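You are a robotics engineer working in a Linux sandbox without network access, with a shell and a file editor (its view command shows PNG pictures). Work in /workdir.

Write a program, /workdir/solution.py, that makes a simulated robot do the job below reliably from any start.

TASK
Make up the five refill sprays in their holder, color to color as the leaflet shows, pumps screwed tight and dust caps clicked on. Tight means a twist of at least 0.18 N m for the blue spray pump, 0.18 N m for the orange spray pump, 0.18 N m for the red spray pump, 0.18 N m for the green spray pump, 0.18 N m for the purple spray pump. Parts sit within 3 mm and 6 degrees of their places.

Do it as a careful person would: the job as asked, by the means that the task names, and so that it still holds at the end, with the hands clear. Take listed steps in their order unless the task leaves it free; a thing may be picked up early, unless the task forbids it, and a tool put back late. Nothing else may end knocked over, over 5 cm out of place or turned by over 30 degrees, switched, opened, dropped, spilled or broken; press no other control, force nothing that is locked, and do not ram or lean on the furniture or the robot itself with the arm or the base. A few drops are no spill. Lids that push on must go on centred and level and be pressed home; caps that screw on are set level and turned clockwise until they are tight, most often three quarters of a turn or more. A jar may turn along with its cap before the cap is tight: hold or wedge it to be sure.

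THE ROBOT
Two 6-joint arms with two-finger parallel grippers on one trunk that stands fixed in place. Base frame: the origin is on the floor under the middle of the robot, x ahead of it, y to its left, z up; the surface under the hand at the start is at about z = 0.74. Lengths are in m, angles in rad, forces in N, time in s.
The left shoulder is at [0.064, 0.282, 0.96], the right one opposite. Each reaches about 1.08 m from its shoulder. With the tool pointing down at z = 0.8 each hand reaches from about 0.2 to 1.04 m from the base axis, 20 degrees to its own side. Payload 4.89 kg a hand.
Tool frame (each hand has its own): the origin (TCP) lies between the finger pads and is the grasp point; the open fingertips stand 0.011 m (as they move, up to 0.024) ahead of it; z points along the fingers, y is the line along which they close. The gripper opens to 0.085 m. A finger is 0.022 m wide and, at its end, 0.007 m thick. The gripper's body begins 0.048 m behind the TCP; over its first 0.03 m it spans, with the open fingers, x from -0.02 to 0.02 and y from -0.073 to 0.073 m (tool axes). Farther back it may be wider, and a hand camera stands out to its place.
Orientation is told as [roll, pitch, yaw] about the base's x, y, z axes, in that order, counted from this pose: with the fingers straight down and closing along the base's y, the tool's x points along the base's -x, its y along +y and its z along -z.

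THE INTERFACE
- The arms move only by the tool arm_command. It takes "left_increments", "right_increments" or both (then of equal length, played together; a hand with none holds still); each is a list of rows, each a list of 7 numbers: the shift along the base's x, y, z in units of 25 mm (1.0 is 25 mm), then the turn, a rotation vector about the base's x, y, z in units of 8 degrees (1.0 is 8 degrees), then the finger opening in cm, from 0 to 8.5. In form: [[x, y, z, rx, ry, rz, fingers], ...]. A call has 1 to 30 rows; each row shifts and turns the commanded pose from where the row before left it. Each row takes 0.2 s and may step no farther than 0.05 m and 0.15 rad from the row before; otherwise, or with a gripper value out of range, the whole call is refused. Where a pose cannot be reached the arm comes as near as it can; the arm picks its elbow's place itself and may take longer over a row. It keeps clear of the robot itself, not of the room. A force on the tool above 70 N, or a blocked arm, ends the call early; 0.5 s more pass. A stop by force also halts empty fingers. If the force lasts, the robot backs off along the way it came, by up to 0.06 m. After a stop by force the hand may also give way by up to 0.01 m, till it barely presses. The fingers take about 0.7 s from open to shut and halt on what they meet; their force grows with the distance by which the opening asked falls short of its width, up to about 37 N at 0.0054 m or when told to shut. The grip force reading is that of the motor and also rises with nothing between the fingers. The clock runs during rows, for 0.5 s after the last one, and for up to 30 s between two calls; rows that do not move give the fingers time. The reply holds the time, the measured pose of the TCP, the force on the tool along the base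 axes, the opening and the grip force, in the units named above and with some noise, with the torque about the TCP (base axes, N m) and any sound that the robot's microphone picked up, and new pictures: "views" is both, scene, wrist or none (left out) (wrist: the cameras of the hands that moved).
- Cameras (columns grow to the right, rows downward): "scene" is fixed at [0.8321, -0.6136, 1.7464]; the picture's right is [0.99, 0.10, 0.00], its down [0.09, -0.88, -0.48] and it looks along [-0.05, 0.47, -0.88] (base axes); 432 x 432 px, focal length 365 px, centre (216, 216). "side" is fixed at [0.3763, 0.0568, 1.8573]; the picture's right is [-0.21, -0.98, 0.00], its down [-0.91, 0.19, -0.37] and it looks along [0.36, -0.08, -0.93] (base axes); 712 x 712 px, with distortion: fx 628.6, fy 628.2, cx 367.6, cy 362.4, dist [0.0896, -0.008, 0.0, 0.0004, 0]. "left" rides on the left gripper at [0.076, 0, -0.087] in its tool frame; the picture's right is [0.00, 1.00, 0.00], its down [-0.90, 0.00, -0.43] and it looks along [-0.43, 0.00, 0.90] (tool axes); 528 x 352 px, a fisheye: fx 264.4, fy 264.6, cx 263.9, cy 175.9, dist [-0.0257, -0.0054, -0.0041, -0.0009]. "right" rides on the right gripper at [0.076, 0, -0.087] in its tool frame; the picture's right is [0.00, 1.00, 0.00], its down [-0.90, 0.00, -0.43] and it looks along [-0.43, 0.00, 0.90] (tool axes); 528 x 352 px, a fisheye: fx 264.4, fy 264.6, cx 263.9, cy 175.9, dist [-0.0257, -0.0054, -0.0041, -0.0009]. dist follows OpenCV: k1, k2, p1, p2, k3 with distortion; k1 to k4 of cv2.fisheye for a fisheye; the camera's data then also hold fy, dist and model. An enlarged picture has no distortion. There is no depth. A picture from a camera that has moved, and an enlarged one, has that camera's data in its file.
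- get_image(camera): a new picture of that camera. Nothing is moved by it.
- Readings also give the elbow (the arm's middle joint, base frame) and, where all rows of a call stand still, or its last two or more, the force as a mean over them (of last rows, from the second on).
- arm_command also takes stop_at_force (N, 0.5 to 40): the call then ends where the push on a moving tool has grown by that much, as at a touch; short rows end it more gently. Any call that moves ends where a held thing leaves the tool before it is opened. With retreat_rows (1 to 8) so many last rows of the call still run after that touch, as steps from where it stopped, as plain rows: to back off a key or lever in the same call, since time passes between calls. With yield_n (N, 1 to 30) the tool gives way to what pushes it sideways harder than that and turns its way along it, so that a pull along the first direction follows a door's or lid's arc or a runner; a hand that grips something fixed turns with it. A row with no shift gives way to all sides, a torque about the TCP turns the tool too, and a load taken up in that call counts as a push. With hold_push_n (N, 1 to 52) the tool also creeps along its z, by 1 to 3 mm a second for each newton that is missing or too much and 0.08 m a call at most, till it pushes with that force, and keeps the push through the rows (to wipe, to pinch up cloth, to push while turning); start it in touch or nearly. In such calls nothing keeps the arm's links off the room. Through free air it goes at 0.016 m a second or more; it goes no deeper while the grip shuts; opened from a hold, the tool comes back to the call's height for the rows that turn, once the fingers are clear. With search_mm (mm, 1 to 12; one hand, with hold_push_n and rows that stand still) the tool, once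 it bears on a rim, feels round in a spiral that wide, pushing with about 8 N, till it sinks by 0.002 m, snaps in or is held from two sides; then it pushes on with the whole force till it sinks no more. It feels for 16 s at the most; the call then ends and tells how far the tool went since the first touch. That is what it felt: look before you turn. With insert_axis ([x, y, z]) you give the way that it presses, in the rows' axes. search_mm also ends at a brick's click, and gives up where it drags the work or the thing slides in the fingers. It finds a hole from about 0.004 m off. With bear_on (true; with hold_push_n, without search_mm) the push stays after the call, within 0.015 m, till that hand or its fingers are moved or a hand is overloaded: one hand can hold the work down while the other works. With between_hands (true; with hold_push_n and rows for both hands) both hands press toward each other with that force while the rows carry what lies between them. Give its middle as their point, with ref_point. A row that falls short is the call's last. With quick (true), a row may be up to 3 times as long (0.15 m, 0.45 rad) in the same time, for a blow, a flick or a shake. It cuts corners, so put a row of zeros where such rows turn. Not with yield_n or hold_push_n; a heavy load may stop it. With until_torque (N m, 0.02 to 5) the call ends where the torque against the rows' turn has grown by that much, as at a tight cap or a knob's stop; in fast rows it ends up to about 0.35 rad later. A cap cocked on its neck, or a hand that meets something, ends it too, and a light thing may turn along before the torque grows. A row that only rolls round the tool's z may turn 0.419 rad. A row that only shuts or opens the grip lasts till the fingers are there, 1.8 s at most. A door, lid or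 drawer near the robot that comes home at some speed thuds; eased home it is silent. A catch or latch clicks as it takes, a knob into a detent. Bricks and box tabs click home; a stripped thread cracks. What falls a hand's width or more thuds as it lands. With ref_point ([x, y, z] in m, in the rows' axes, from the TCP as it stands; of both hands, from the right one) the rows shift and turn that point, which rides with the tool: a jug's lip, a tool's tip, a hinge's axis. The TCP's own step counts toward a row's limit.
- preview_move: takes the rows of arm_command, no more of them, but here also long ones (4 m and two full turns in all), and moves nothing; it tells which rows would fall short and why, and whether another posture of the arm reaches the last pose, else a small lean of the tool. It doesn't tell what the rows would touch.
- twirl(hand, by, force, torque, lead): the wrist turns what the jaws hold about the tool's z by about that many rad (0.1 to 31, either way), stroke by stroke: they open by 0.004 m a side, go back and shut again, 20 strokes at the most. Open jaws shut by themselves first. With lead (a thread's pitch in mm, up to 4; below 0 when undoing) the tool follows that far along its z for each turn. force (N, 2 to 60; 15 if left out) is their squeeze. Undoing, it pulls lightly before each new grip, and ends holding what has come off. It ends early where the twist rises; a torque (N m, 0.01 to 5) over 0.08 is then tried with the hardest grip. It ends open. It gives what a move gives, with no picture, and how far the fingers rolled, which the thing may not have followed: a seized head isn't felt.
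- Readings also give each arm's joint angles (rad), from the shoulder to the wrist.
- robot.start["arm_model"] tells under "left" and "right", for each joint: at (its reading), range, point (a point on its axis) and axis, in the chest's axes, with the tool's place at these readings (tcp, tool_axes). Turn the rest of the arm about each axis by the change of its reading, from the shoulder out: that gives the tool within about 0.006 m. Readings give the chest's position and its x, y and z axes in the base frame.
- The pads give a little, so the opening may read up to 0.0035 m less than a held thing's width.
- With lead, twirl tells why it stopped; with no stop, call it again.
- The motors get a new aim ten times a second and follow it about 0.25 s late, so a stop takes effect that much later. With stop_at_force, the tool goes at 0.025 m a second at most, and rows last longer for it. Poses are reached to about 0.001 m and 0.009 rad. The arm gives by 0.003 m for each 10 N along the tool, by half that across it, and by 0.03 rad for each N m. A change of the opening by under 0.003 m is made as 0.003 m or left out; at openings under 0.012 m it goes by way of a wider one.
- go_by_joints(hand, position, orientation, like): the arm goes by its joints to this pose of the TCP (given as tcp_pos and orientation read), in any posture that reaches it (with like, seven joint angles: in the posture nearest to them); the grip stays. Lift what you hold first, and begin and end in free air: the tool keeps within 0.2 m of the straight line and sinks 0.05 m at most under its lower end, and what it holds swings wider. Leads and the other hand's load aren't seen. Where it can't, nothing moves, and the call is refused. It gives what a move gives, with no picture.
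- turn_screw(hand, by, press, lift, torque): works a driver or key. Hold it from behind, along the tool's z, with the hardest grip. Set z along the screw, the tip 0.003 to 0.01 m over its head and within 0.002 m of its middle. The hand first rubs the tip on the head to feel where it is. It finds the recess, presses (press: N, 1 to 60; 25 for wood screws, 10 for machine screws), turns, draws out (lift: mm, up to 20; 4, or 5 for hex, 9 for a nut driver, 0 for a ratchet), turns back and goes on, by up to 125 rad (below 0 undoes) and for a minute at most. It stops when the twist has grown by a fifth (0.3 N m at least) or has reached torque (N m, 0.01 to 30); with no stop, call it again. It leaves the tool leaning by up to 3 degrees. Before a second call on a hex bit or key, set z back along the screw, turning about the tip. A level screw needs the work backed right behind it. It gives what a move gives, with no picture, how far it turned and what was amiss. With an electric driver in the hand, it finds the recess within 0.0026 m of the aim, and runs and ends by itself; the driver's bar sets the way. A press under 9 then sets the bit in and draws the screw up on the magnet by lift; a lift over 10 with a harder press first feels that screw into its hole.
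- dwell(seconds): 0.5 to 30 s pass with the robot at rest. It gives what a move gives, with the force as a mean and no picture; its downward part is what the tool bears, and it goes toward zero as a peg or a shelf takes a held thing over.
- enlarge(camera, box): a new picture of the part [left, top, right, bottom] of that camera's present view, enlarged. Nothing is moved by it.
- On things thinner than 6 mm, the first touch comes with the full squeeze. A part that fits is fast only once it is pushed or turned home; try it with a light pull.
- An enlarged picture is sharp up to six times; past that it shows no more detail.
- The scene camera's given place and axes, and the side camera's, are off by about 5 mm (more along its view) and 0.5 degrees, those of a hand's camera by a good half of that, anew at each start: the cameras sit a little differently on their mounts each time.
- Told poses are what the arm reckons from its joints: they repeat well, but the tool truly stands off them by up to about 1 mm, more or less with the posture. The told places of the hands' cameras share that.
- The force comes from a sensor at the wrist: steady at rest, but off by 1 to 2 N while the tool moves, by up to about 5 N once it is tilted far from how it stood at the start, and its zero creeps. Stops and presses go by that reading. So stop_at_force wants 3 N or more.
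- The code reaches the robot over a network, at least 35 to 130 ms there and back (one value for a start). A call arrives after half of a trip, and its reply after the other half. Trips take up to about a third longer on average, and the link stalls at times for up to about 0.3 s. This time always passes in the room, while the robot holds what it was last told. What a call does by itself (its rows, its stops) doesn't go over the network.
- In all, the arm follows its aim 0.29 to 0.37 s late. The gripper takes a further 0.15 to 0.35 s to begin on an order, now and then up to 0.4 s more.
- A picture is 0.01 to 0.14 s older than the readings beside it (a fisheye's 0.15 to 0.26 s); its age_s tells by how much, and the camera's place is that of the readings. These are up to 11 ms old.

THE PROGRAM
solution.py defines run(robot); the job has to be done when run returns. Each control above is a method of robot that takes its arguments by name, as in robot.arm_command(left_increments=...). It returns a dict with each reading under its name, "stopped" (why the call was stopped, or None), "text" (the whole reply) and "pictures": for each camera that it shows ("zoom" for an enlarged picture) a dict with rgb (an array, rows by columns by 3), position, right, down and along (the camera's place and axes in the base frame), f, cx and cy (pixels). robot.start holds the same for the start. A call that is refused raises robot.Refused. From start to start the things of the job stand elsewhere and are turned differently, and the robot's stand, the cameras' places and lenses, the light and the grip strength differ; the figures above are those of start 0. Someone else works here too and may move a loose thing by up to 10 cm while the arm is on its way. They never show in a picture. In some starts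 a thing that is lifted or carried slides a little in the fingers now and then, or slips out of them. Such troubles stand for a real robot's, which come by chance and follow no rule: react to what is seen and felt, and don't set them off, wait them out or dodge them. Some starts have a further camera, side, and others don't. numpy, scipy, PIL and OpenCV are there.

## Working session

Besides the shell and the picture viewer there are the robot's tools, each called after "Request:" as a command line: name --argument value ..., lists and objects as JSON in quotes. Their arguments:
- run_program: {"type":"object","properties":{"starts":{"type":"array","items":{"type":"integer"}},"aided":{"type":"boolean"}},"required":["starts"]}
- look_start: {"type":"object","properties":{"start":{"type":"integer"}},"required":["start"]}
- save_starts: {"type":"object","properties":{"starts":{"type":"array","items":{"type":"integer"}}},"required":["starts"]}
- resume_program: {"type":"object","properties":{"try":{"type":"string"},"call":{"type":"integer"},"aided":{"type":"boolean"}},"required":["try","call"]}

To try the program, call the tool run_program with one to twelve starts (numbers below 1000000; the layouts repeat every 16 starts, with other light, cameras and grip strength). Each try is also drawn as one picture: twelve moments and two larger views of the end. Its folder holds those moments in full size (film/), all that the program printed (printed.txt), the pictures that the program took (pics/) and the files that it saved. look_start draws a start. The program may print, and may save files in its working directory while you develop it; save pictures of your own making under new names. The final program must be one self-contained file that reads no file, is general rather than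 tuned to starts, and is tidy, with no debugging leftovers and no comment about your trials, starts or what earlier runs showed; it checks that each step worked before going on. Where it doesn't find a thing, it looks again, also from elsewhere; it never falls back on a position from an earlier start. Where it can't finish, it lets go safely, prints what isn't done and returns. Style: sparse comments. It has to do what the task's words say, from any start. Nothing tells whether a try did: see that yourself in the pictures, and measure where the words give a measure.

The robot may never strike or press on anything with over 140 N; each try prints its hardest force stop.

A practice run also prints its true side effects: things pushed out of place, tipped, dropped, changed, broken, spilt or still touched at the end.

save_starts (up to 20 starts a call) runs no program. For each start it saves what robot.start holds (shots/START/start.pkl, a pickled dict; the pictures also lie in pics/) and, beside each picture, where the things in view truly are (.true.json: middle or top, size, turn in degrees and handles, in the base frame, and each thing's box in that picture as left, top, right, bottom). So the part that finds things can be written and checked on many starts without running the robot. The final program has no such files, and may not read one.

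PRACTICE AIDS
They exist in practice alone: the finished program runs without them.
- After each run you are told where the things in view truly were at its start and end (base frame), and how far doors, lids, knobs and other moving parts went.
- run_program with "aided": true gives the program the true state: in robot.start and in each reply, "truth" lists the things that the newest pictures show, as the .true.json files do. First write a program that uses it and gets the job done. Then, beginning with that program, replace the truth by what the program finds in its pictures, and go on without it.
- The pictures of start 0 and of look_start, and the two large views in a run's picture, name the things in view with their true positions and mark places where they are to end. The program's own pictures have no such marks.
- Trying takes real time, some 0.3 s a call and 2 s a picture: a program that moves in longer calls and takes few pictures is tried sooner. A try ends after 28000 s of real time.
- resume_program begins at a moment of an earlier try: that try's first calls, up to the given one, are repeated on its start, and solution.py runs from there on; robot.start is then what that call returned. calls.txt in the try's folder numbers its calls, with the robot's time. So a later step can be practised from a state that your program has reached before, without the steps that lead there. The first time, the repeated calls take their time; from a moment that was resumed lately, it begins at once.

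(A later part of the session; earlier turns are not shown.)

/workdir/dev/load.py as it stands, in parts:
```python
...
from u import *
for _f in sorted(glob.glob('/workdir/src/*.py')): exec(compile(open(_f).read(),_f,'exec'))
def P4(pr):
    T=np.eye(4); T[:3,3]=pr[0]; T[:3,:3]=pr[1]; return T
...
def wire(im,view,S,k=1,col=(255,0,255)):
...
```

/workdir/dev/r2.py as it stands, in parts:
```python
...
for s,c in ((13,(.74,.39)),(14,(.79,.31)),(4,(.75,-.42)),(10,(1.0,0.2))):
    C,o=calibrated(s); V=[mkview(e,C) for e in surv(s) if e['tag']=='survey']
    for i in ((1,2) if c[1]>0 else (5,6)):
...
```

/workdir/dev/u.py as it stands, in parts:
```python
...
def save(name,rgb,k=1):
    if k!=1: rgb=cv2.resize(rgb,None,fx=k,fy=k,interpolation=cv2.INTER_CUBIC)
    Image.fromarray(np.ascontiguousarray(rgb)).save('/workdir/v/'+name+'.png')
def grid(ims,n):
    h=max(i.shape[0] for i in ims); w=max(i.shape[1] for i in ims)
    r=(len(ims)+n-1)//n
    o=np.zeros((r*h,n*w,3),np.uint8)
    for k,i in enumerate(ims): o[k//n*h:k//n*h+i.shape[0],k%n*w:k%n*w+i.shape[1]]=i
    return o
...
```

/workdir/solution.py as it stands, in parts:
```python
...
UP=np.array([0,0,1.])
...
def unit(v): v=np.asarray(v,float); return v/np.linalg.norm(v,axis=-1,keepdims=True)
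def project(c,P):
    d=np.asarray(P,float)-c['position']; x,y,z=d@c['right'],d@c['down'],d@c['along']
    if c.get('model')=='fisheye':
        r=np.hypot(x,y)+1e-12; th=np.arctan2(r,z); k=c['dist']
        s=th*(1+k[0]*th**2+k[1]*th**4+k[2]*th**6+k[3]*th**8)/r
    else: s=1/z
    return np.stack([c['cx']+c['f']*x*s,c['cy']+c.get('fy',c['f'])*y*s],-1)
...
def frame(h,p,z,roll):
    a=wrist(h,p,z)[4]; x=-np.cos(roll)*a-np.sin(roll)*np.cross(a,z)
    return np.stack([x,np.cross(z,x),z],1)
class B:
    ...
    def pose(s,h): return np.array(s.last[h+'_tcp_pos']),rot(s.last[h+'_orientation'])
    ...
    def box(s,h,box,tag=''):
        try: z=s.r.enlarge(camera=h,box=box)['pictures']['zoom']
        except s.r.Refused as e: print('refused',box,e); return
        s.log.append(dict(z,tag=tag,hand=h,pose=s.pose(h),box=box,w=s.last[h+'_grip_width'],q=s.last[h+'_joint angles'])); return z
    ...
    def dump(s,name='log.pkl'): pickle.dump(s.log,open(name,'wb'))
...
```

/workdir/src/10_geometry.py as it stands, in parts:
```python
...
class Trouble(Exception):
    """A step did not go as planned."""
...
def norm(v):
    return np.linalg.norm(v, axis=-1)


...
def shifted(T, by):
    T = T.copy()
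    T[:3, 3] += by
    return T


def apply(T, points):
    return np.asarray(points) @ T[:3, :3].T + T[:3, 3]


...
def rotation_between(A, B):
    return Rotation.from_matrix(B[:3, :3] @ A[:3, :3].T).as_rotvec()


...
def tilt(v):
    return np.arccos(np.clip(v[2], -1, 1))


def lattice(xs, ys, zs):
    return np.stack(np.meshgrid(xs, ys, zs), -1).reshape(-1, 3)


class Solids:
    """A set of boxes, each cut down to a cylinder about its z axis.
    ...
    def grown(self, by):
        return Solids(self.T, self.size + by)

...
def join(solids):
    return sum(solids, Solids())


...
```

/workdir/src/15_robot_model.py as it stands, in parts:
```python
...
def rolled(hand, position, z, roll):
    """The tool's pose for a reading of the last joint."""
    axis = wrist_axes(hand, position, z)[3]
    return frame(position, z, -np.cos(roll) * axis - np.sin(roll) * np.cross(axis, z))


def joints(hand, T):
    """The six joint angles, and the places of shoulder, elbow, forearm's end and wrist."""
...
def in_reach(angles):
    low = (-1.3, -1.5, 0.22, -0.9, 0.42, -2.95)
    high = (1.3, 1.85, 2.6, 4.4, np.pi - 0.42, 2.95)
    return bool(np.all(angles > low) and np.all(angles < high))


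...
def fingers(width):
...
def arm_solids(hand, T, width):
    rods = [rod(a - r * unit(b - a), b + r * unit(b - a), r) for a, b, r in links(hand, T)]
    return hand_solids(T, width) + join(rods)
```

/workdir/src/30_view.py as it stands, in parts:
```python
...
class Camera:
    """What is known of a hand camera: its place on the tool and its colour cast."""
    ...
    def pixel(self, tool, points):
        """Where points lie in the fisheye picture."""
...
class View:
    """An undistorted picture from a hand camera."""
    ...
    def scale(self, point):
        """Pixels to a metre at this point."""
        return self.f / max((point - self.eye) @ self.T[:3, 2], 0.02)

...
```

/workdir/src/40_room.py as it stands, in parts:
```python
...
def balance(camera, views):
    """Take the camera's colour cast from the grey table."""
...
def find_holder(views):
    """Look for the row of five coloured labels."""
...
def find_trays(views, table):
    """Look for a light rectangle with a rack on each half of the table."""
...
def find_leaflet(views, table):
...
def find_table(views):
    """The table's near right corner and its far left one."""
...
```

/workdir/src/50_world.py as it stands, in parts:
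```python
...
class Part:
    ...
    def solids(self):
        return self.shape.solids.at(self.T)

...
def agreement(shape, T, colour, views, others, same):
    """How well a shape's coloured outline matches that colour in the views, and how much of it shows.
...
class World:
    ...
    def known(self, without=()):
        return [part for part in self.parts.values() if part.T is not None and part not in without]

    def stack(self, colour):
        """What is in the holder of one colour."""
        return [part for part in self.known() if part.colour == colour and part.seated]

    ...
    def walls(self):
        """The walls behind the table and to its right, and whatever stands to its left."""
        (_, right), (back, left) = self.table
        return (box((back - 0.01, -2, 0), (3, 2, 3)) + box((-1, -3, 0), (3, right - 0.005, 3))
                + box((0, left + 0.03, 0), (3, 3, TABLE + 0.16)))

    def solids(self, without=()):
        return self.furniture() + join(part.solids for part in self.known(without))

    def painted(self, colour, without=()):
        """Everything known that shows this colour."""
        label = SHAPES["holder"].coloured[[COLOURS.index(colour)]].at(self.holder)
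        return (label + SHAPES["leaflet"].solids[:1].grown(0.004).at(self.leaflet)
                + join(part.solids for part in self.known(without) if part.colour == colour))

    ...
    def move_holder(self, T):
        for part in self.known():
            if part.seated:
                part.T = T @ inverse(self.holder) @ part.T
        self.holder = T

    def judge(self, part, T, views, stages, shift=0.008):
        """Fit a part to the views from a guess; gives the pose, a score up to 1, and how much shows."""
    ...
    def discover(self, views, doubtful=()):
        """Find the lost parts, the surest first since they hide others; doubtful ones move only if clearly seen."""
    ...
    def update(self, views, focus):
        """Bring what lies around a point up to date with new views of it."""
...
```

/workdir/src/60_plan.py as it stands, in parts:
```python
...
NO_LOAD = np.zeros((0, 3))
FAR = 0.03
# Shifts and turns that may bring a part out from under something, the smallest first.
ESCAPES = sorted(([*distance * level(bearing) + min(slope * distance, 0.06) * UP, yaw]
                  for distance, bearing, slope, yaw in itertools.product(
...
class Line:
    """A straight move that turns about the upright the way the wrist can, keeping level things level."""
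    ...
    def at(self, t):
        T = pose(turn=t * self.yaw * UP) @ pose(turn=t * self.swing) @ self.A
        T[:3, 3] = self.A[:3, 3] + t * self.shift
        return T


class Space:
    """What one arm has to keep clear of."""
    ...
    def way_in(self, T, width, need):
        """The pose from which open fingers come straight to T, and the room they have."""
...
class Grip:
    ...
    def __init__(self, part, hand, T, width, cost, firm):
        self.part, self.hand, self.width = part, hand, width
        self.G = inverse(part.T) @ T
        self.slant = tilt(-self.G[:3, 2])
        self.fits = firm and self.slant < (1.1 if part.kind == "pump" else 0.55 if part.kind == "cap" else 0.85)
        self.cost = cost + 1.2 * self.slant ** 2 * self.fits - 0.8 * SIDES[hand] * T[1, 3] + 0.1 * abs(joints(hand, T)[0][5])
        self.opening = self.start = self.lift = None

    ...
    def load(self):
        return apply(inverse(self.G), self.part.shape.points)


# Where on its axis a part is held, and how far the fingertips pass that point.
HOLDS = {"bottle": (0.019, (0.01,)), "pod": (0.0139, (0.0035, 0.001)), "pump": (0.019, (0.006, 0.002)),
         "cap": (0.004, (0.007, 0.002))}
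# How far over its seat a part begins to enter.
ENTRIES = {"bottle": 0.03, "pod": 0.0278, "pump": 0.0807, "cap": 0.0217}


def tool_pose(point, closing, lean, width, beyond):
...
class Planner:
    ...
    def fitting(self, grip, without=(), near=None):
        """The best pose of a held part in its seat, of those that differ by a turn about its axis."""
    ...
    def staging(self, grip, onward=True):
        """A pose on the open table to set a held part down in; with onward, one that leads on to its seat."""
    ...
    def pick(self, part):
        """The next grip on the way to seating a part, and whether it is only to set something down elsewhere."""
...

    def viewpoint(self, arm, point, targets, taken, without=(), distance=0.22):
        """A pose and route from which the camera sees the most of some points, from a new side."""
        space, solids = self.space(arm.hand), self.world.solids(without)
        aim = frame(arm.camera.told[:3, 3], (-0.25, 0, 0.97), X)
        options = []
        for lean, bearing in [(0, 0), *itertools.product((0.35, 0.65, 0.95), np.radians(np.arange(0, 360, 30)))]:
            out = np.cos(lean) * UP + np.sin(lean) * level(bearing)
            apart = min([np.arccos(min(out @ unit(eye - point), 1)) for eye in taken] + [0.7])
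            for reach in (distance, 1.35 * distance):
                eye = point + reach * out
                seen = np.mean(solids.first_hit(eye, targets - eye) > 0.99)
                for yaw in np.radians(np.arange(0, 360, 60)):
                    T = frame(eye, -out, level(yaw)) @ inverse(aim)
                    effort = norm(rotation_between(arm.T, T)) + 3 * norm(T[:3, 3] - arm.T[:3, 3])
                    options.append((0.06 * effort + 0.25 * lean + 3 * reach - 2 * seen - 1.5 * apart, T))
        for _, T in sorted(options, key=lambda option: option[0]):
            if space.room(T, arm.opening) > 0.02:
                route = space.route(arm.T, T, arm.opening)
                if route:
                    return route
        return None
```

```bash
cd /workdir; export OMP_NUM_THREADS=1 OPENBLAS_NUM_THREADS=1
cat > src/70_arm.py <<'E'


# ---------------------------------------------------------------- moving and looking

class Arm:
    def __init__(self, robot, hand):
        self.robot, self.hand = robot, hand
        self.read(robot.start)
        self.opening = min(self.width, 0.085)
        self.camera = Camera(robot.get_image(camera=hand)["pictures"][hand], self.T)

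    def read(self, reply):
        self.T = TOOL_DOWN.copy()
        self.T[:3, :3] = Rotation.from_euler("xyz", reply[f"{self.hand}_orientation"]).as_matrix() @ TOOL_DOWN[:3, :3]
        self.T[:3, 3] = reply[f"{self.hand}_tcp_pos"]
        self.width = reply[f"{self.hand}_grip_width"]
        self.reply = reply
        dbg_read(self)  # dbg

    def play(self, poses, **options):
        """Send one row for each pose; gives the reason if the arm was stopped."""
        rows = [[*(B - A)[:3, 3] / 0.025, *np.degrees(rotation_between(A, B)) / 8, 100 * self.opening]
                for A, B in zip([self.T, *poses], poses)]
        for first in range(0, len(rows), 30):
            part = np.array(rows[first:first + 30]).tolist()
            self.read(self.robot.arm_command(**{f"{self.hand}_increments": part}, **options))
            if self.reply["stopped"]:
                return self.reply["stopped"]
        return None

    def steps(self, A, B, step):
        line = Line(self.hand, A, B)
        count = int(max(norm(line.shift) / step, line.turn / 0.13)) + 1
        return [line.at((i + 1) / count) for i in range(count)]

    def move(self, route, step=0.04, **options):
        """Follow a route through free air, resting at its corners, and see that the hand arrives."""
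        poses = []
        for A, B in zip([self.T, *route], route):
            poses += self.steps(A, B, step) + [B, B]
        stopped = self.play(poses + poses[-1:], **options)
        for _ in range(2):
            if not stopped and 0.002 < self.off(route[-1]) < 0.03:
                stopped = self.play(self.steps(self.T, route[-1], 0.01) + route[-1:] * 2, **options)
        if stopped or self.off(route[-1]) > 0.004:
            raise Trouble(f"the {self.hand} arm did not arrive: {stopped or 'it fell short'}")

    def off(self, T):
        return norm((T - self.T)[:3, 3]) + 0.03 * norm(rotation_between(self.T, T))

    def align(self, T):
        """Make small corrections till the hand stands at T."""
        for _ in range(4):
            if self.off(T) > 0.0003:
                self.move([T], 0.01)

    def set_fingers(self, opening):
        self.opening = min(opening, 0.085)
        self.play([self.T] * 3)

    def look(self, box):
        picture = self.robot.enlarge(camera=self.hand, box=[int(side) for side in box])["pictures"]["zoom"]
        view = View(picture, self.camera, fingers(self.width).grown(0.0015).at(self.T))
        dbg_view(self, picture, view)  # dbg
        return view

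    def look_at(self, points, margin):
        """An enlarged picture of these points and a margin around them."""
        points = np.reshape(points, (-1, 1, 3)) + margin * np.vstack([np.eye(3), -np.eye(3)])
        pixels = self.camera.pixel(self.T, points.reshape(-1, 3))
        half = np.clip(np.ptp(pixels, axis=0).max() / 2, 45, 135)
        middle = np.clip((pixels.min(0) + pixels.max(0)) / 2, half, np.array([528, 352]) - half)
        return self.look([*middle - half, *middle + half])
E
cat > src/80_job.py <<'E'


# ---------------------------------------------------------------- the job

PARKED = {"left": shifted(TOOL_DOWN, (0.38, 0.45, 1.12)), "right": shifted(TOOL_DOWN, (0.38, -0.29, 1.12))}
# Where the hands stand to see the whole table: x, y and a lean to the left.
SURVEY = {"left": ((0.52, 0.48, 0.1), (0.8, 0.48, 0.1), (0.8, 0.2, 0), (0.52, 0.2, 0)),
          "right": ((0.52, -0.28, -0.3), (0.8, -0.28, -0.3), (0.8, -0.06, 0), (0.52, -0.06, 0))}
WHOLE_VIEW = (94, 40, 434, 220)
TWIST = 0.25


class Job:
    def __init__(self, robot):
        self.robot = robot
        self.arms = {hand: Arm(robot, hand) for hand in SIDES}
        self.world = World()
        self.planner = Planner(self.world, PARKED)
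        self.held = None

    # ---- getting about

    def go(self, arm, T):
        """Take the hand, and what it holds, to a pose by a clear route."""
        held = self.held if self.held and self.held.hand == arm.hand else None
        space = self.planner.space(arm.hand, [held.part] if held else [])
        route = space.route(arm.T, T, *((held.width, held.load) if held else (arm.opening,)))
        if not route:
            raise Trouble(f"the {arm.hand} arm has no clear route")
        arm.move(route, 0.03 if held else 0.04)

    def park(self, arm):
        if arm.off(PARKED[arm.hand]) > 0.01:
            self.go(arm, PARKED[arm.hand])

    def use(self, hand):
        """One arm works while the other is parked."""
        self.park(self.arms["left" if hand == "right" else "right"])
        return self.arms[hand]

    # ---- looking

    def survey(self, shift=(0, 0, 0)):
        """Pictures of the whole table from high up."""
        views = []
        for hand, stands in SURVEY.items():
            arm = self.arms[hand]
            poses = [shifted(pose((x, y, 1.12), lean * X) @ TOOL_DOWN, shift) for x, y, lean in stands]
            if self.world.trays:
                self.go(self.use(hand), poses[0])
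            for T in poses:
                arm.move([T])
                views.append(arm.look(WHOLE_VIEW))
            arm.move([PARKED[hand]])
            balance(arm.camera, views[-len(poses):])
        return views

    def calibrate(self, arm):
        """Learn how the hand's camera sits from views of the holder on all sides."""
        world, views = self.world, []
        space = Space(arm.hand, world.solids() + world.walls() + box((0, -1, 0), (2, 1, TABLE + 0.1)))
        for lean, yaw, distance in ((0, 0, 0.3), (0, -1.3, 0.19), (0.6, 0, 0.22), (0, 1.3, 0.19)):
            turn = pose(turn=yaw * UP) @ pose(turn=-lean * Y) @ TOOL_DOWN
            for nearer in (0, 0.05, 0.1, 0.15):
                point = world.holder[:3, 3] + nearer * unit((-1, SIDES[arm.hand], 0))
                T = shifted(turn, point - apply(turn, arm.camera.told[:3, 3] + distance * SIGHT))
                route = space.room(T, arm.opening) > 0.01 and space.route(arm.T, T, arm.opening)
                if route:
                    arm.move(route)
                    views.append(arm.look(NEAR_VIEW))
                    break
        arm.move(space.route(arm.T, PARKED[arm.hand], arm.opening) or [shifted(arm.T, 0.1 * UP), PARKED[arm.hand]])
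        T, quality = calibrate(arm.camera, views, SHAPES["holder"], world.holder)
        dbg("calibrated", arm.hand, quality, T[:3, 3], len(views))  # dbg
        if quality < 0.7:
            arm.camera.error = np.eye(4)
            raise Trouble("the holder is not where it was seen")
        world.holder = T

    def get_to_know(self):
        """Find the table, the holder, the trays and the parts."""
        world = self.world
        for arm in self.arms.values():
            arm.move([shifted(arm.T, max(1.12 - arm.T[2, 3], 0) * UP), PARKED[arm.hand]])
        for shift in ((0, 0, 0), (0.04, 0.03, 0.03), (-0.05, -0.03, 0.05), (0.02, 0, -0.03)):
            try:
                views = self.survey(shift)
                world.holder, support = find_holder(views)
                if support < 0.25:
                    continue
                world.table = find_table(views)
                world.leaflet = find_leaflet(views, world.table)[0]
                for arm in self.arms.values():
                    self.calibrate(arm)
                trays = find_trays(views, world.table)
                dbg("room", world.table, world.holder[:3, 3], [(T[:3, 3], support) for T, _, support in trays])  # dbg
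                if min(support for _, _, support in trays) > 0.35:
                    world.trays = [tray[:2] for tray in trays]
                    world.discover(views)
                    dbg_parts(world)  # dbg
                    return
            except Trouble as trouble:
                print(trouble)
        raise Trouble("the holder and the trays were not found")

    def close_up(self, arm, point, targets, without=(), count=2):
        """Views of a place from different sides."""
        views = []
        for _ in range(count):
            route = self.planner.viewpoint(arm, point, targets, [view.eye for view in views], without)
            if route:
                arm.move(route)
                views.append(arm.look_at(point, 0.095))
        return views

    def inspect(self, arm, part):
        """Look closely at a loose part and at what lies around it."""
        point = part.middle
        views = self.close_up(arm, point, apply(part.T, part.shape.points[::5]), [part])
        self.world.update(views, point)
        dbg_parts(self.world, point)  # dbg
        if part.T is None or norm(part.middle - point) > 0.02:
            raise Trouble(f"the {part} is not where it was")

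    def search(self, part):
        """Look the whole table over again, then under the racks and around the holder."""
        world = self.world
        views = self.survey(np.random.default_rng(part.failures).uniform(-0.03, 0.03, 3))
        holder, support = find_holder(views)
        if support > 0.3 and norm(apply(inverse(holder) @ world.holder, 0.15 * X) - 0.15 * X) > 0.006:
            world.move_holder(holder)
        world.update(views, world.holder[:3, 3])
        nooks = [apply(T, (0.019, y, 0.018)) for T, _ in world.trays for y in (-0.05, 0.05)]
        for point in nooks + [apply(world.holder, (x, 0, 0)) for x in (-0.1, 0.1)]:
            if part.T is None:
                around = point + lattice((-0.02, 0, 0.02), (-0.04, 0, 0.04), 0)
                world.update(self.close_up(self.use("left" if point[1] > 0 else "right"), point, around, count=3), point)
        dbg_parts(world)  # dbg
        if part.T is None:
            raise Trouble(f"the {part} was not found")

    # ---- handling

    def follow(self, part, views):
        """Refine a part's pose with the views from the way in."""
        T, score, shown = self.world.judge(part, part.T, views, (0.004, 0.002, 0.001, 0.0007), 0.001)
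        dbg("follow", part, (T - part.T)[:3, 3] * 1000, score, shown)  # dbg
        if shown > 0.35 * len(views):
            if score < 0.45:
                part.T = None
                raise Trouble(f"the {part} is not where it was")
            part.T = T if abs(T[2, 2]) < 0.997 else frame(T[:3, 3], np.sign(T[2, 2]) * UP, T[:3, 0])

    def take(self, grip):
        arm, part = self.use(grip.hand), grip.part
        planned, before = part.T @ grip.G, part.middle
        arm.opening = min(arm.opening, grip.opening)
        self.go(arm, grip.start)
        arm.set_fingers(grip.opening)
        views = [arm.look_at(part.middle, 0.04)]
        self.follow(part, views)
        correction = (part.middle - before) * (1, 1, 0.5)
        try:
            arm.move([shifted(planned, correction)], 0.01, stop_at_force=5)
            views.append(arm.look_at(part.middle, 0.035))
            self.follow(part, views)
            arm.set_fingers(0)
            if not grip.width - 0.005 < arm.width < grip.width + 0.003 or arm.width < 0.0015:
                raise Trouble(f"the fingers did not close on the {part} as they should")
        except Trouble:
            arm.set_fingers(grip.opening)
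            arm.move([grip.start], 0.01)
            raise
        grip.shut(arm.T)
        self.held = grip
        if len(grip.lift) > 1:
            arm.move([shifted(T, correction) for T in grip.lift], 0.005, stop_at_force=10)
        else:
            arm.move([shifted(grip.lift[0], correction)], 0.015)

    def feel_in_hand(self, arm, view):
        """Correct the grip by where a view shows the held part."""
        grip, part = self.held, self.held.part
        if arm.width < max(grip.width - 0.008, 0.0015):
            raise Trouble(f"the {part} has slipped out of the fingers")
        expected = arm.T @ inverse(grip.G)
        T, support = fit(part.shape, expected, [view], Solids(), (0.008, 0.005, 0.003, 0.002, 0.001, 0.0007),
                         (0.003, 0.0003, 0.003, 0.005, 0.12, 0.005), part.colour, arm.T)
        loose = T
        ends = np.outer((-1, 1), HALF_LENGTHS[part.kind] * UP)
        slid = norm(view.project(apply(T, ends)) - view.project(apply(expected, ends))).max() / view.scale(T[:3, 3])
        if slid < 0.001:
            T, support = fit(part.shape, expected, [view], Solids(), (0.0015, 0.001, 0.0007),
                             (0.0004, 0.0003, 0.0004, 0.003, 0.008, 0.003), axes=arm.T)
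        dbg_hand(arm, part, expected, loose, T, slid, support)  # dbg
        if support > 0.3:
            grip.G = inverse(T) @ arm.T

    def let_go(self, arm, T):
        """Open the fingers on a part that now rests at T, and draw back."""
        grip, self.held = self.held, None
        grip.part.T = T
        space = self.planner.space(arm.hand, [grip.part, *self.world.stack(grip.part.colour)])
        arm.set_fingers(max(grip.width + 0.009, 0.014))
        back = space.way_in(arm.T, arm.opening, -0.003)[0]
        arm.move([shifted(arm.T, -0.055 * arm.T[:3, 2]) if back is None else back], 0.012)

    def set_aside(self):
        """Put the held part down on the open table."""
        grip = self.held
        arm, part = self.arms[grip.hand], grip.part
        self.feel_in_hand(arm, arm.look_at(apply(arm.T @ inverse(grip.G), part.shape.points), 0.012))
        T = self.planner.staging(grip)
        T = self.planner.aside(grip) if T is None else T
        if T is None:
            raise Trouble(f"there is no room to put the {part} down")
        tool = T @ grip.G
        self.go(arm, shifted(tool, 0.035 * UP))
        near = shifted(tool, 0.006 * UP)
        arm.play(arm.steps(arm.T, near, 0.005) + arm.steps(near, shifted(tool, -0.002 * UP), 0.001), stop_at_force=3)
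        self.let_go(arm, T)

    def sight_seat(self, arm, part, views):
        """Measure where the held part has to go."""
        world, held = self.world, part.shape.solids.at(arm.T @ inverse(self.held.G))
        others = join(other.solids for other in world.known([part])) + held.grown(0.001)
        if len(views) == 1:
            T, support = fit(SHAPES["holder"], world.holder, views, others, (0.005, 0.003, 0.002, 0.001, 0.0007),
                             (0.003, 0.003, 0.001, 0.001, 0.001, 0.02))
            dbg("holder", (T - world.holder)[:3, 3] * 1000, rotation_between(world.holder, T), support)  # dbg
            if support < 0.45:
                raise Trouble("the holder is not where it was")
            world.move_holder(T)
        if part.kind != "bottle":
            bottle = world.parts[part.colour, "bottle"]
            others = world.solids([part, bottle]).grown(-0.0005) + held.grown(0.001)
            T, support = fit(bottle.shape, bottle.T, views[-1:], others, (0.002, 0.001, 0.0007),
                             (0.0006, 0.0006, 0.0002, 0.002, 0.002, 0.02))
            dbg("bottle", (T - bottle.T)[:3, 3] * 1000, rotation_between(bottle.T, T), support)  # dbg
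            if support > 0.4:
                bottle.T = T

    def insert(self):
        """Put the held part in its seat."""
        grip = self.held
        arm, part, world = self.arms[grip.hand], grip.part, self.world
        target = self.planner.fitting(grip, near=joints(arm.hand, arm.T)[0][5])
        if target is None:
            raise Trouble(f"there is no room to fit the {part}")
        turn, entry = inverse(world.seat(part)) @ target, ENTRIES[part.kind]
        rest = THREAD_LENGTH if part.kind == "pump" else 0

        def over(height):
            return shifted(world.seat(part) @ turn @ grip.G, height * UP)

        self.go(arm, over(entry + 0.025))
        views = [arm.look(HOVER_VIEW)]
        self.feel_in_hand(arm, views[0])
        self.sight_seat(arm, part, views)
        arm.move([over(entry + 0.007)], 0.01)
        points = apply(arm.T @ inverse(grip.G), part.shape.points)
        views.append(arm.look_at(np.vstack([points, points.mean(0) - (HALF_LENGTHS[part.kind] + 0.025) * UP]), 0.02))
        self.feel_in_hand(arm, views[1])
        self.sight_seat(arm, part, views)
        arm.align(over(entry + 0.004))
        heights = [*np.arange(entry + 0.0025, entry - 0.005, -0.0015), *np.arange(entry - 0.008, rest + 0.004, -0.005),
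                   *np.arange(rest + 0.003, rest - 0.0045, -0.001)]
        start = arm.T @ inverse(over(entry + 0.004))
        arm.play([start @ over(height) for height in heights], stop_at_force=5)
        dbg("down", part, "short by", (arm.T - over(rest))[:3, 3] * 1000)  # dbg
        if (arm.T - over(rest))[2, 3] > 0.004:
            arm.play([arm.T] * 2, hold_push_n=6, search_mm=4, insert_axis=[0, 0, -1])
            arm.play(arm.steps(arm.T, shifted(arm.T, (over(rest - 0.003) - arm.T)[2, 3] * UP), 0.003), stop_at_force=5)
            dbg("searched", part, "short by", (arm.T - over(rest))[:3, 3] * 1000)  # dbg
        if (arm.T - over(rest))[2, 3] > 0.004:
            arm.move([shifted(arm.T, (over(entry + 0.025) - arm.T)[2, 3] * UP)], 0.01)
            raise Trouble(f"the {part} did not go in")
        if part.kind == "cap":
            arm.play(arm.steps(arm.T, shifted(arm.T, -0.012 * UP), 0.001), stop_at_force=16)
            part.done = "snap" in str(arm.reply.get("heard"))
        part.seated = True
        self.let_go(arm, world.seat(part) @ turn @ pose(rest * UP))
        self.check(arm, part, rest)
        part.done = part.done or part.kind in ("bottle", "pod")

    def check(self, arm, part, height=0.0):
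        """See that a part sits at this height over its seat; if not, it counts as loose again."""
        world, expected = self.world, part.T
        views = [arm.look_at(part.middle, 0.05)]
        for closer in (False, True):
            if closer:
                views = self.close_up(arm, apply(expected, part.shape.middle), apply(expected, part.shape.body), [part])
            others = world.solids([part]).grown(-0.0005)
            T, support = fit(part.shape, expected, views, others, (0.003, 0.002, 0.001, 0.0007),
                             (0.003, 0.003, 0.003, 0.05, 0.05, 0.05) if closer else (0.0007, 0.0007, 0.001, 0.01, 0.01, 0.02))
            match = agreement(part.shape, T, part.colour, views, others, world.painted(part.colour, [part]))[0]
            off = (T - world.seat(part))[:3, 3] - height * UP
            dbg("check", part, off * 1000, np.degrees(tilt(T[:3, 2])), support, match)  # dbg
            if support > 0.5 and match > 0.6 and norm(off) < (0.0025 if closer else 0.0015) and tilt(T[:3, 2]) < 0.07:
                part.T = T
                return
        part.T, part.seated, part.done = None, False, False
        world.discover(views)
        raise Trouble(f"the {part} does not sit as it should")

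    def tighten(self, part):
        hand, T = self.planner.turning(part, self.arms)
        arm = self.use(hand)
        arm.opening = min(arm.opening, 0.045)
        self.go(arm, shifted(T, 0.05 * UP))
        arm.set_fingers(0.045)
        before = part.T
        self.follow(part, [arm.look_at(part.middle, 0.04)])
        T = shifted(T, (part.T - before)[:3, 3] * (1, 1, 0))
        arm.align(shifted(T, 0.03 * UP))
        arm.move([T], 0.01, stop_at_force=5)
        for _ in range(5):
            arm.read(self.robot.twirl(hand=hand, by=6.3, force=30, torque=TWIST, lead=1000 * THREAD_PITCH))
            if arm.reply["stopped"]:
                break
        tight = "torque asked" in str(arm.reply["stopped"])
        arm.opening = arm.width
        arm.move([shifted(arm.T, 0.055 * UP)], 0.012)
        part.T = self.world.seat(part)
        self.check(arm, part)
        part.done = tight

    def advance(self, part):
        """Take one part a step nearer to done."""
        if part.seated:
            return self.tighten(part) if part.kind == "pump" else self.press(part)
        if part.T is None:
            self.search(part)
        seat = self.world.seat(part)
        arm = self.use("left" if part.T[1, 3] + 0.5 * seat[1, 3] > 0 else "right")
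        self.inspect(arm, part)
        grip, aside = self.planner.pick(part)
        if grip.hand != arm.hand or grip.part is not part:
            self.inspect(self.use(grip.hand), grip.part)
            grip, aside = self.planner.pick(part)
        dbg("grip", grip.part, grip.hand, "aside", aside, "slant", np.degrees(grip.slant), "width", grip.width, len(grip.lift))  # dbg
        self.take(grip)
        return self.set_aside() if aside else self.insert()

    def recover(self):
        """After a trouble: put down what is held, or note that it is lost."""
        if self.held:
            arm, part = self.arms[self.held.hand], self.held.part
            try:
                self.set_aside()
            except Trouble as trouble:
                print(trouble)
                if self.held and arm.width > 0.0015:
                    raise
                self.held, part.T, part.seated = None, None, False
                arm.set_fingers(0.04)

    def work(self):
        self.get_to_know()
        for kind in KINDS:
            below = KINDS[max(KINDS.index(kind) - 1, 0)]
            for _ in range(40):
                waiting = [part for part in self.world.parts.values() if part.kind == kind and not part.done
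                           and part.failures < 7 and (kind == "bottle" or self.world.parts[part.colour, below].done)]
                if not waiting:
                    break
                part = min(waiting, key=lambda part: (not part.seated, part.failures // 2))
                dbg("=====", part, part.failures)  # dbg
                try:
                    self.advance(part)
                except Trouble as trouble:
                    print(trouble)
                    part.failures += 1
                    self.recover()


def run(robot):
    dbg_start(robot)  # dbg
    job = Job(robot)
    dbg_job(job)  # dbg
    try:
        job.work()
        for arm in job.arms.values():
            job.park(arm)
    except Trouble as trouble:
        print(trouble)
    finally:  # dbg
        dbg_end(job)  # dbg
    undone = [str(part) for part in job.world.parts.values() if not part.done]
    print("Not done: " + ", ".join(undone) if undone else "All five sprays are made up.")
E
python - <<'E'
p='/workdir/src/60_plan.py'; s=open(p).read()
s=s.replace("aim = frame(arm.camera.told[:3, 3], (-0.25, 0, 0.97), X)","aim = frame(arm.camera.told[:3, 3], SIGHT, X)")
s=s.replace("FAR = 0.03\n","FAR = 0.03\nSIGHT = unit((-0.25, 0, 0.97))\n")
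s=s.replace('''        return apply(inverse(self.G), self.part.shape.points)
''','''        return apply(inverse(self.G), self.part.shape.points)

    def shut(self, tool):
        """Take the grip from where the part lay as the fingers shut: they centre it and square it up."""
        planned, seen = inverse(self.G), inverse(tool) @ self.part.T
        if self.firm:
            axis, middle = seen[:3, 2] * (1, 0, 1), apply(seen, self.part.shape.middle) * (1, 0, 1)
            seen = frame(middle, axis, planned[:3, 0]) @ pose(-self.part.shape.middle)
        self.G = inverse(seen)
''').replace("        self.part, self.hand, self.width = part, hand, width\n","        self.part, self.hand, self.width, self.firm = part, hand, width, firm\n")
s=s.replace('''    def viewpoint(self''','''    def turning(self, part, arms):
        """The hand and pose for screwing a pump down from above."""
        options = []
        for hand, roll in itertools.product(SIDES, np.arange(-1.5, 1.6, 0.5)):
            space, point = self.space(hand, self.world.stack(part.colour)), apply(part.T, 0.032 * UP)
            room = min(space.room(rolled(hand, point - THREAD_LENGTH * UP, -UP, roll + turn), 0.045)
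                       for turn in np.arange(-1.2, 1.3, 0.3))
            idle = arms[hand].off(PARKED[hand]) < 0.01
            options.append((min(room, 0.012) - 0.001 * abs(roll) - 0.002 * idle, room, hand, rolled(hand, point, -UP, roll)))
        _, room, hand, T = max(options, key=lambda option: option[0])
        if room < 0.002:
            raise Trouble(f"there is no room to turn the {part}")
        return hand, T

    def viewpoint(self''')
open(p,'w').write(s)
p='/workdir/src/80_job.py'; s=open(p).read()
s=s.replace("WHOLE_VIEW = (94, 40, 434, 220)\n","WHOLE_VIEW, NEAR_VIEW, HOVER_VIEW = (94, 40, 434, 220), (144, 0, 382, 230), (134, 50, 394, 310)\n")
open(p,'w').write(s)
E
cat > dev/dbg.py <<'E'


# dev helpers
import pickle as _pk, builtins as _bi, time as _tm, traceback as _tb
np.set_printoptions(precision=4, suppress=True, linewidth=250)
_D = dict(f=None, n=0, t=0.0, job=None, robot=None, saves=0)
def dbg(*a):
    if _D['f']: _bi.print('[%d %.0fs]' % (_D['n'], _D['t']), *[('%.3f' % x if isinstance(x, float) else np.round(x, 3 if np.abs(x).max(initial=0) < 1.5 else 1) if isinstance(x, np.ndarray) else x) for x in a], file=_D['f'])
def print(*a): dbg('PRINT', *a); _bi.print(*a)
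class _Robot:
    pass
def dbg_start(robot):
    _D['f'] = open('dbg.txt', 'w', buffering=1); _D['moves'] = open('moves.txt', 'w', buffering=1); _D['views'] = open('views.pkl', 'wb'); _D['states'] = open('states.pkl', 'wb'); _D['robot'] = robot
    for name in ('arm_command', 'enlarge', 'get_image', 'twirl', 'dwell', 'preview_move', 'go_by_joints'):
        def wrap(fn, name=name):
            def g(*a, **k):
                _D['n'] += 1; _D['k'] = {q: v for q, v in k.items() if 'incr' not in q}; _D['k']['call'] = name
                return fn(*a, **k)
            return g
        setattr(robot, name, wrap(getattr(robot, name)))
def dbg_job(job): _D['job'] = job
def dbg_read(arm):
    if not _D['f']: return
    r, h = arm.reply, arm.hand; _D['t'] = r['t']
    extra = {k: v for k, v in r.items() if not k.startswith(('left', 'right', 'chest')) and k not in ('t', 'text', 'truth', 'pictures', 'arm_model') and v is not None}
    _bi.print(_D['n'], r['t'], h[0], r[h + '_tcp_pos'], r[h + '_orientation'], 'F', r[h + '_force'], 'M', r[h + '_moment'], 'w', r[h + '_grip_width'], 'q6', r[h + '_joint angles'][-1], _D.get('k'), extra, file=_D['moves'])
    if extra: dbg('  reply', h[0], r[h + '_tcp_pos'], 'F', r[h + '_force'], 'w', r[h + '_grip_width'], str(extra)[:260])
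def _state():
    job = _D['job']; W = job.world
    return dict(n=_D['n'], table=W.table, holder=W.holder, leaflet=W.leaflet, trays=[(a, b.T, b.size) for a, b in W.trays],
                parts={k: p.T for k, p in W.parts.items()}, flags={k: (p.seated, p.done, p.failures, p.score) for k, p in W.parts.items()},
                cams={h: (a.camera.told, a.camera.error, a.camera.gains) for h, a in job.arms.items()},
                held=job.held and ((job.held.part.colour, job.held.part.kind), job.held.hand, job.held.G, job.held.width))
def dbg_view(arm, picture, view):
    if not _D['f']: return
    e = {k: v for k, v in picture.items() if k != 'rgb'}
    e.update(jpg=cv2.imencode('.webp', picture['rgb'], [cv2.IMWRITE_WEBP_QUALITY, 97])[1].tobytes(), hand=arm.hand, pose=(arm.T[:3, 3].copy(), arm.T[:3, :3].copy()), w=arm.width, n=_D['n'], tag=_tb.extract_stack()[-3].name + '/' + _tb.extract_stack()[-4].name, state=_state())
    _pk.dump(e, _D['views']); _D['views'].flush()
def dbg_parts(world, point=None):
    for p in world.parts.values():
        if p.T is None: dbg('   LOST', p)
        elif not p.seated and (point is None and p.score < .6 or point is not None and norm(p.middle - point) < .03): dbg('   part', p, p.T[:3, 3], 'axis', p.T[:3, 2].round(2), float(p.score))
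def dbg_hand(arm, part, expected, loose, T, slid, support):
    R = arm.T[:3, :3].T
    f = lambda T: '%s %.1fdeg' % ((R @ (T - expected)[:3, 3] * 1000).round(2), np.degrees((R @ rotation_between(expected, T))[1]))
    dbg('inhand', part, 'loose', f(loose), 'final', f(T), 'slid %.2f' % (slid * 1000), float(support))
def dbg_end(job):
    _pk.dump(_state(), _D['states']); _D['states'].flush()
E
cat > dev/build.py <<'E'
import glob,sys,re
mode=sys.argv[1] if len(sys.argv)>1 else 'dev'
F=sorted(glob.glob('/workdir/src/*.py')); src=[open(f).read() for f in F]
if mode=='final':
    s=''.join(l for l in ''.join(src).splitlines(True) if not l.rstrip().endswith('# dbg'))
else:
    s=src[0]+open('/workdir/dev/dbg.py').read()+''.join(src[1:])
    if mode!='dev': s+=open('/workdir/dev/'+mode).read()
open('/workdir/solution.py','w').write(s); compile(s,'solution.py','exec'); print(len(s.splitlines()),'lines')
E
python - <<'E'
p='/workdir/dev/load.py'; s=open(p).read()
s=s.replace("for _f in sorted(glob.glob('/workdir/src/*.py')): exec","for _f in (lambda F:F[:1]+['/workdir/dev/dbg.py']+F[1:])(sorted(glob.glob('/workdir/src/*.py'))): exec")
s+='''
print=_bi.print
def views_of(run):
    out=[]
    with open(glob.glob('/workdir/runs/%s/views.pkl'%run)[0],'rb') as f:
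        while True:
            try: e=pickle.load(f)
            except Exception: break
            out.append(e)
    return out
def state_world(d):
    W=World(); W.table=d['table']; W.holder=d['holder']; W.leaflet=d['leaflet']; W.trays=[(a,Solids(b,c)) for a,b,c in d['trays']]
    for k,T in d['parts'].items():
        p=W.parts[k]; p.T=T; p.seated,p.done,p.failures,p.score=d['flags'][k]
    return W
def state_view(e,d=None):
    d=d or e['state']; C=Camera.__new__(Camera); C.told,C.error,C.gains=d['cams'][e['hand']]
    e['rgb']=cv2.imdecode(np.frombuffer(e['jpg'],np.uint8),1); T=P4(e['pose']); v=View(e,C,fingers(e['w']).grown(.0015).at(T)); v.tool=T; v.tag=e['tag']; v.n=e['n']; return v
'''
open(p,'w').write(s)
E
cat > dev/x_hand.py <<'E'


def run(robot):
    dbg_start(robot); job=Job(robot); dbg_job(job)
    L,R=job.arms['left'],job.arms['right']
    R.move([shifted(R.T,max(1.12-R.T[2,3],0)*UP),PARKED['right']]); L.move([PARKED['left']])
    eye=np.array([.62,-.2,1.08]); T=frame(eye,unit((0,1,-.25)),-UP)@inverse(frame(R.camera.told[:3,3],SIGHT,X))
    for xd in (UP,-UP):
        T=frame(eye,unit((0,1,-.25)),xd)@inverse(frame(R.camera.told[:3,3],SIGHT,X)); dbg(joints('right',T)[0])
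        if in_reach(joints('right',T)[0]): break
    R.move([T]); rec=[]
    for yaw,w in ((0,.045),(np.pi/2,.045),(np.pi/2,.01),(-np.pi/2,.085),(2.3,.03)):
        L.opening=w; L.move([pose((.62,.17,.92),yaw*UP)@TOOL_DOWN]); L.set_fingers(w)
        R.look_at(apply(L.T,(0,0,-.08)),.13); rec.append((L.T,L.width))
    _pk.dump(rec,open('rec.pkl','wb'))
    L.move([PARKED['left']]); R.move([PARKED['right']])
    # twirl window in free air
    for roll in (0,1.2):
        L.opening=.045; L.move([rolled('left',np.array([.5,.3,1.0]),-UP,roll)])
        for by in (1.0,2.5):
            try: L.read(robot.twirl(hand='left',by=by,force=30,torque=.25)); dbg(L.reply['text'][:300])
            except robot.Refused as e: dbg('refused',e)
E
python dev/build.py x_hand.py
```

```text
1918 lines
```

Request:
run_program --starts '[1]' --aided true

```text
start 1: the program ran to its end; ended at 66 s after 29 calls; force stops 0; side effects: none; picture: runs/013_start1/film.png
truly, at the start (base frame, m): bottle holder middle [0.742, 0.06, 0.76], turned -90.0 degrees; blue refill bottle middle [0.841, 0.145, 0.789], turned 113.0 degrees; blue refill pod middle [0.694, 0.39, 0.762], turned -90.0 degrees; orange refill bottle middle [0.698, 0.553, 0.789], turned -126.0 degrees; orange refill pod middle [0.559, 0.549, 0.758], turned 0.0 degrees; red refill bottle middle [0.642, -0.328, 0.793], turned 180.0 degrees; red refill pod middle [0.823, 0.37, 0.762], turned -160.0 degrees; green refill bottle middle [0.978, 0.428, 0.789], turned 86.0 degrees; green refill pod middle [0.698, -0.282, 0.762], turned -28.0 degrees; purple refill bottle middle [0.959, -0.212, 0.789], turned 24.0 degrees; purple refill pod middle [0.694, -0.22, 0.762], turned -90.0 degrees; blue spray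 pump middle [0.559, 0.174, 0.756], turned 106.0 degrees; blue dust cap middle [0.632, 0.444, 0.758], turned 71.0 degrees; orange spray pump middle [0.644, 0.102, 0.756], turned -87.0 degrees; orange dust cap middle [0.531, 0.13, 0.754], turned -83.0 degrees; red spray pump middle [0.774, 0.368, 0.759], turned 119.0 degrees
truly, at the end (base frame, m): bottle holder middle [0.742, 0.06, 0.76], turned -90.0 degrees; blue refill bottle middle [0.841, 0.145, 0.789], turned 113.0 degrees; blue refill pod middle [0.694, 0.39, 0.762], turned -90.0 degrees; orange refill bottle middle [0.698, 0.553, 0.789], turned -126.0 degrees; orange refill pod middle [0.559, 0.549, 0.758], turned 0.0 degrees; red refill bottle middle [0.642, -0.328, 0.793], turned 180.0 degrees; red refill pod middle [0.823, 0.37, 0.762], turned -160.0 degrees; green refill bottle middle [0.978, 0.428, 0.789], turned 86.0 degrees; green refill pod middle [0.698, -0.282, 0.762], turned -28.0 degrees; purple refill bottle middle [0.959, -0.212, 0.789], turned 24.0 degrees; purple refill pod middle [0.694, -0.22, 0.762], turned -90.0 degrees; blue spray pump middle [0.559, 0.174, 0.756], turned 106.0 degrees; blue dust cap middle [0.632, 0.444, 0.758], turned 71.0 degrees; orange spray pump middle [0.644, 0.102, 0.756], turned -87.0 degrees; orange dust cap middle [0.531, 0.13, 0.754], turned -83.0 degrees; red spray pump middle [0.774, 0.368, 0.759], turned 119.0 degrees
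```

```bash
cd /workdir/dev; export OMP_NUM_THREADS=1 OPENBLAS_NUM_THREADS=1; wc -l ../src/*; cat ../runs/013_start1/dbg.txt | cut -c1-300; tail -8 ../runs/013_start1/moves.txt | cut -c1-260
python - <<'E'
from load import *
E=views_of('013_start1'); rec=pickle.load(open('/workdir/runs/013_start1/rec.pkl','rb')); ims=[]
for e,(T,w) in zip(E,rec):
    v=state_view(e); im=np.clip(v.rgb.astype(float)**.8*3.2,0,255).astype(np.uint8); ims.append(wire(im.copy(),v,arm_solids('left',T,w)))
save('a',grid(ims,3))
E
```

```text
  168 ../src/10_geometry.py
   86 ../src/15_robot_model.py
  144 ../src/20_models.py
  212 ../src/30_view.py
  126 ../src/40_room.py
  253 ../src/50_world.py
  396 ../src/60_plan.py
   73 ../src/70_arm.py
  390 ../src/80_job.py
 1848 total
[4 6s] [-0.1  0.6  1.6  0.5  0.1  0.1]
[4 6s] [-0.   0.2  1.7  1.9  0.5  1.6]
[25 55s]   reply l [0.4998, 0.3005, 1.0002] F [0.0, -0.1, 0.3] w 0.000 {'stopped': 'the jaws are shut, and hold nothing', 'fingers rolled': 0.0, 'strokes': 0}
[25 55s] t: 55.4
left_tcp_pos: [0.4998, 0.3005, 1.0002]
left_orientation: [0.0, 0.005, 0.031]
left_force: [0.0, -0.1, 0.3]
left_mean force: [0.1, 0.09, 0.36]
left_moment: [0.01, 0.02, -0.02]
left_grip_width: 0.0
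left_finger_force: 27.3
left_joint angles: [-0.033, -0.068, 0.0, 2.007, 1.934, 1.571, -0.002]
lef
[26 58s]   reply l [0.4998, 0.3005, 1.0002] F [0.5, 0.3, 0.3] w 0.000 {'stopped': 'the jaws are shut, and hold nothing', 'fingers rolled': 0.0, 'strokes': 0}
[26 58s] t: 57.7
left_tcp_pos: [0.4998, 0.3005, 1.0002]
left_orientation: [0.0, 0.005, 0.031]
left_force: [0.5, 0.3, 0.3]
left_mean force: [0.11, 0.11, 0.38]
left_moment: [-0.04, 0.08, -0.01]
left_grip_width: 0.0
left_finger_force: 27.5
left_joint angles: [-0.033, -0.068, 0.0, 2.007, 1.934, 1.571, -0.002]
le
[28 64s]   reply l [0.4999, 0.3005, 1.0002] F [0.3, 0.3, -0.3] w 0.000 {'stopped': 'the jaws are shut, and hold nothing', 'fingers rolled': 0.0, 'strokes': 0}
[28 64s] t: 63.9
left_tcp_pos: [0.4999, 0.3005, 1.0002]
left_orientation: [0.003, 0.002, 1.234]
left_force: [0.3, 0.3, -0.3]
left_mean force: [0.38, 0.54, -0.17]
left_moment: [-0.03, 0.02, 0.0]
left_grip_width: 0.0
left_finger_force: 28.0
left_joint angles: [-0.033, -0.07, 0.0, 2.009, 1.936, 1.569, 1.199]
le
[29 66s]   reply l [0.4999, 0.3005, 1.0002] F [0.4, 0.7, 0.0] w 0.000 {'stopped': 'the jaws are shut, and hold nothing', 'fingers rolled': 0.0, 'strokes': 0}
[29 66s] t: 66.1
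left_tcp_pos: [0.4999, 0.3005, 1.0002]
left_orientation: [0.003, 0.002, 1.234]
left_force: [0.4, 0.7, 0.0]
left_mean force: [0.39, 0.54, -0.16]
left_moment: [-0.09, 0.04, -0.01]
left_grip_width: 0.0
left_finger_force: 28.2
left_joint angles: [-0.033, -0.07, 0.0, 2.009, 1.936, 1.569, 1.199]
l
22 45.7 l [0.3808, 0.4501, 1.1197] [-0.005, -0.004, 0.003] F [0.8, -0.2, -0.2] M [0.05, 0.1, -0.01] w 0.0296 q6 -0.525 {'call': 'arm_command'} {}
23 50.1 r [0.3795, -0.2907, 1.1196] [-0.002, -0.002, -0.005] F [0.4, 0.3, 0.3] M [-0.04, 0.08, 0.01] w 0.0853 q6 -0.007 {'call': 'arm_command'} {}
24 52.6 l [0.4998, 0.3004, 1.0002] [0.0, 0.005, 0.031] F [0.0, 0.1, 0.2] M [-0.01, 0.02, -0.02] w 0.0447 q6 -0.002 {'call': 'arm_command'} {}
25 55.4 l [0.4998, 0.3005, 1.0002] [0.0, 0.005, 0.031] F [0.0, -0.1, 0.3] M [0.01, 0.02, -0.02] w 0.0 q6 -0.002 {'hand': 'left', 'by': 1.0, 'force': 30, 'torque': 0.25, 'call': 'twirl'} {'stopped': 'the jaws are shut, and hold nothing', 'fingers rolled': 0.0, 
26 57.7 l [0.4998, 0.3005, 1.0002] [0.0, 0.005, 0.031] F [0.5, 0.3, 0.3] M [-0.04, 0.08, -0.01] w 0.0 q6 -0.002 {'hand': 'left', 'by': 2.5, 'force': 30, 'torque': 0.25, 'call': 'twirl'} {'stopped': 'the jaws are shut, and hold nothing', 'fingers rolled': 0.0, 
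27 61.0 l [0.4999, 0.3005, 1.0002] [0.003, 0.002, 1.234] F [0.4, 0.8, -0.2] M [-0.1, 0.03, 0.0] w 0.0447 q6 1.201 {'call': 'arm_command'} {}
28 63.9 l [0.4999, 0.3005, 1.0002] [0.003, 0.002, 1.234] F [0.3, 0.3, -0.3] M [-0.03, 0.02, 0.0] w 0.0 q6 1.199 {'hand': 'left', 'by': 1.0, 'force': 30, 'torque': 0.25, 'call': 'twirl'} {'stopped': 'the jaws are shut, and hold nothing', 'fingers rolled': 0.0, 
29 66.1 l [0.4999, 0.3005, 1.0002] [0.003, 0.002, 1.234] F [0.4, 0.7, 0.0] M [-0.09, 0.04, -0.01] w 0.0 q6 1.199 {'hand': 'left', 'by': 2.5, 'force': 30, 'torque': 0.25, 'call': 'twirl'} {'stopped': 'the jaws are shut, and hold nothing', 'fingers rolled': 0.0,
```

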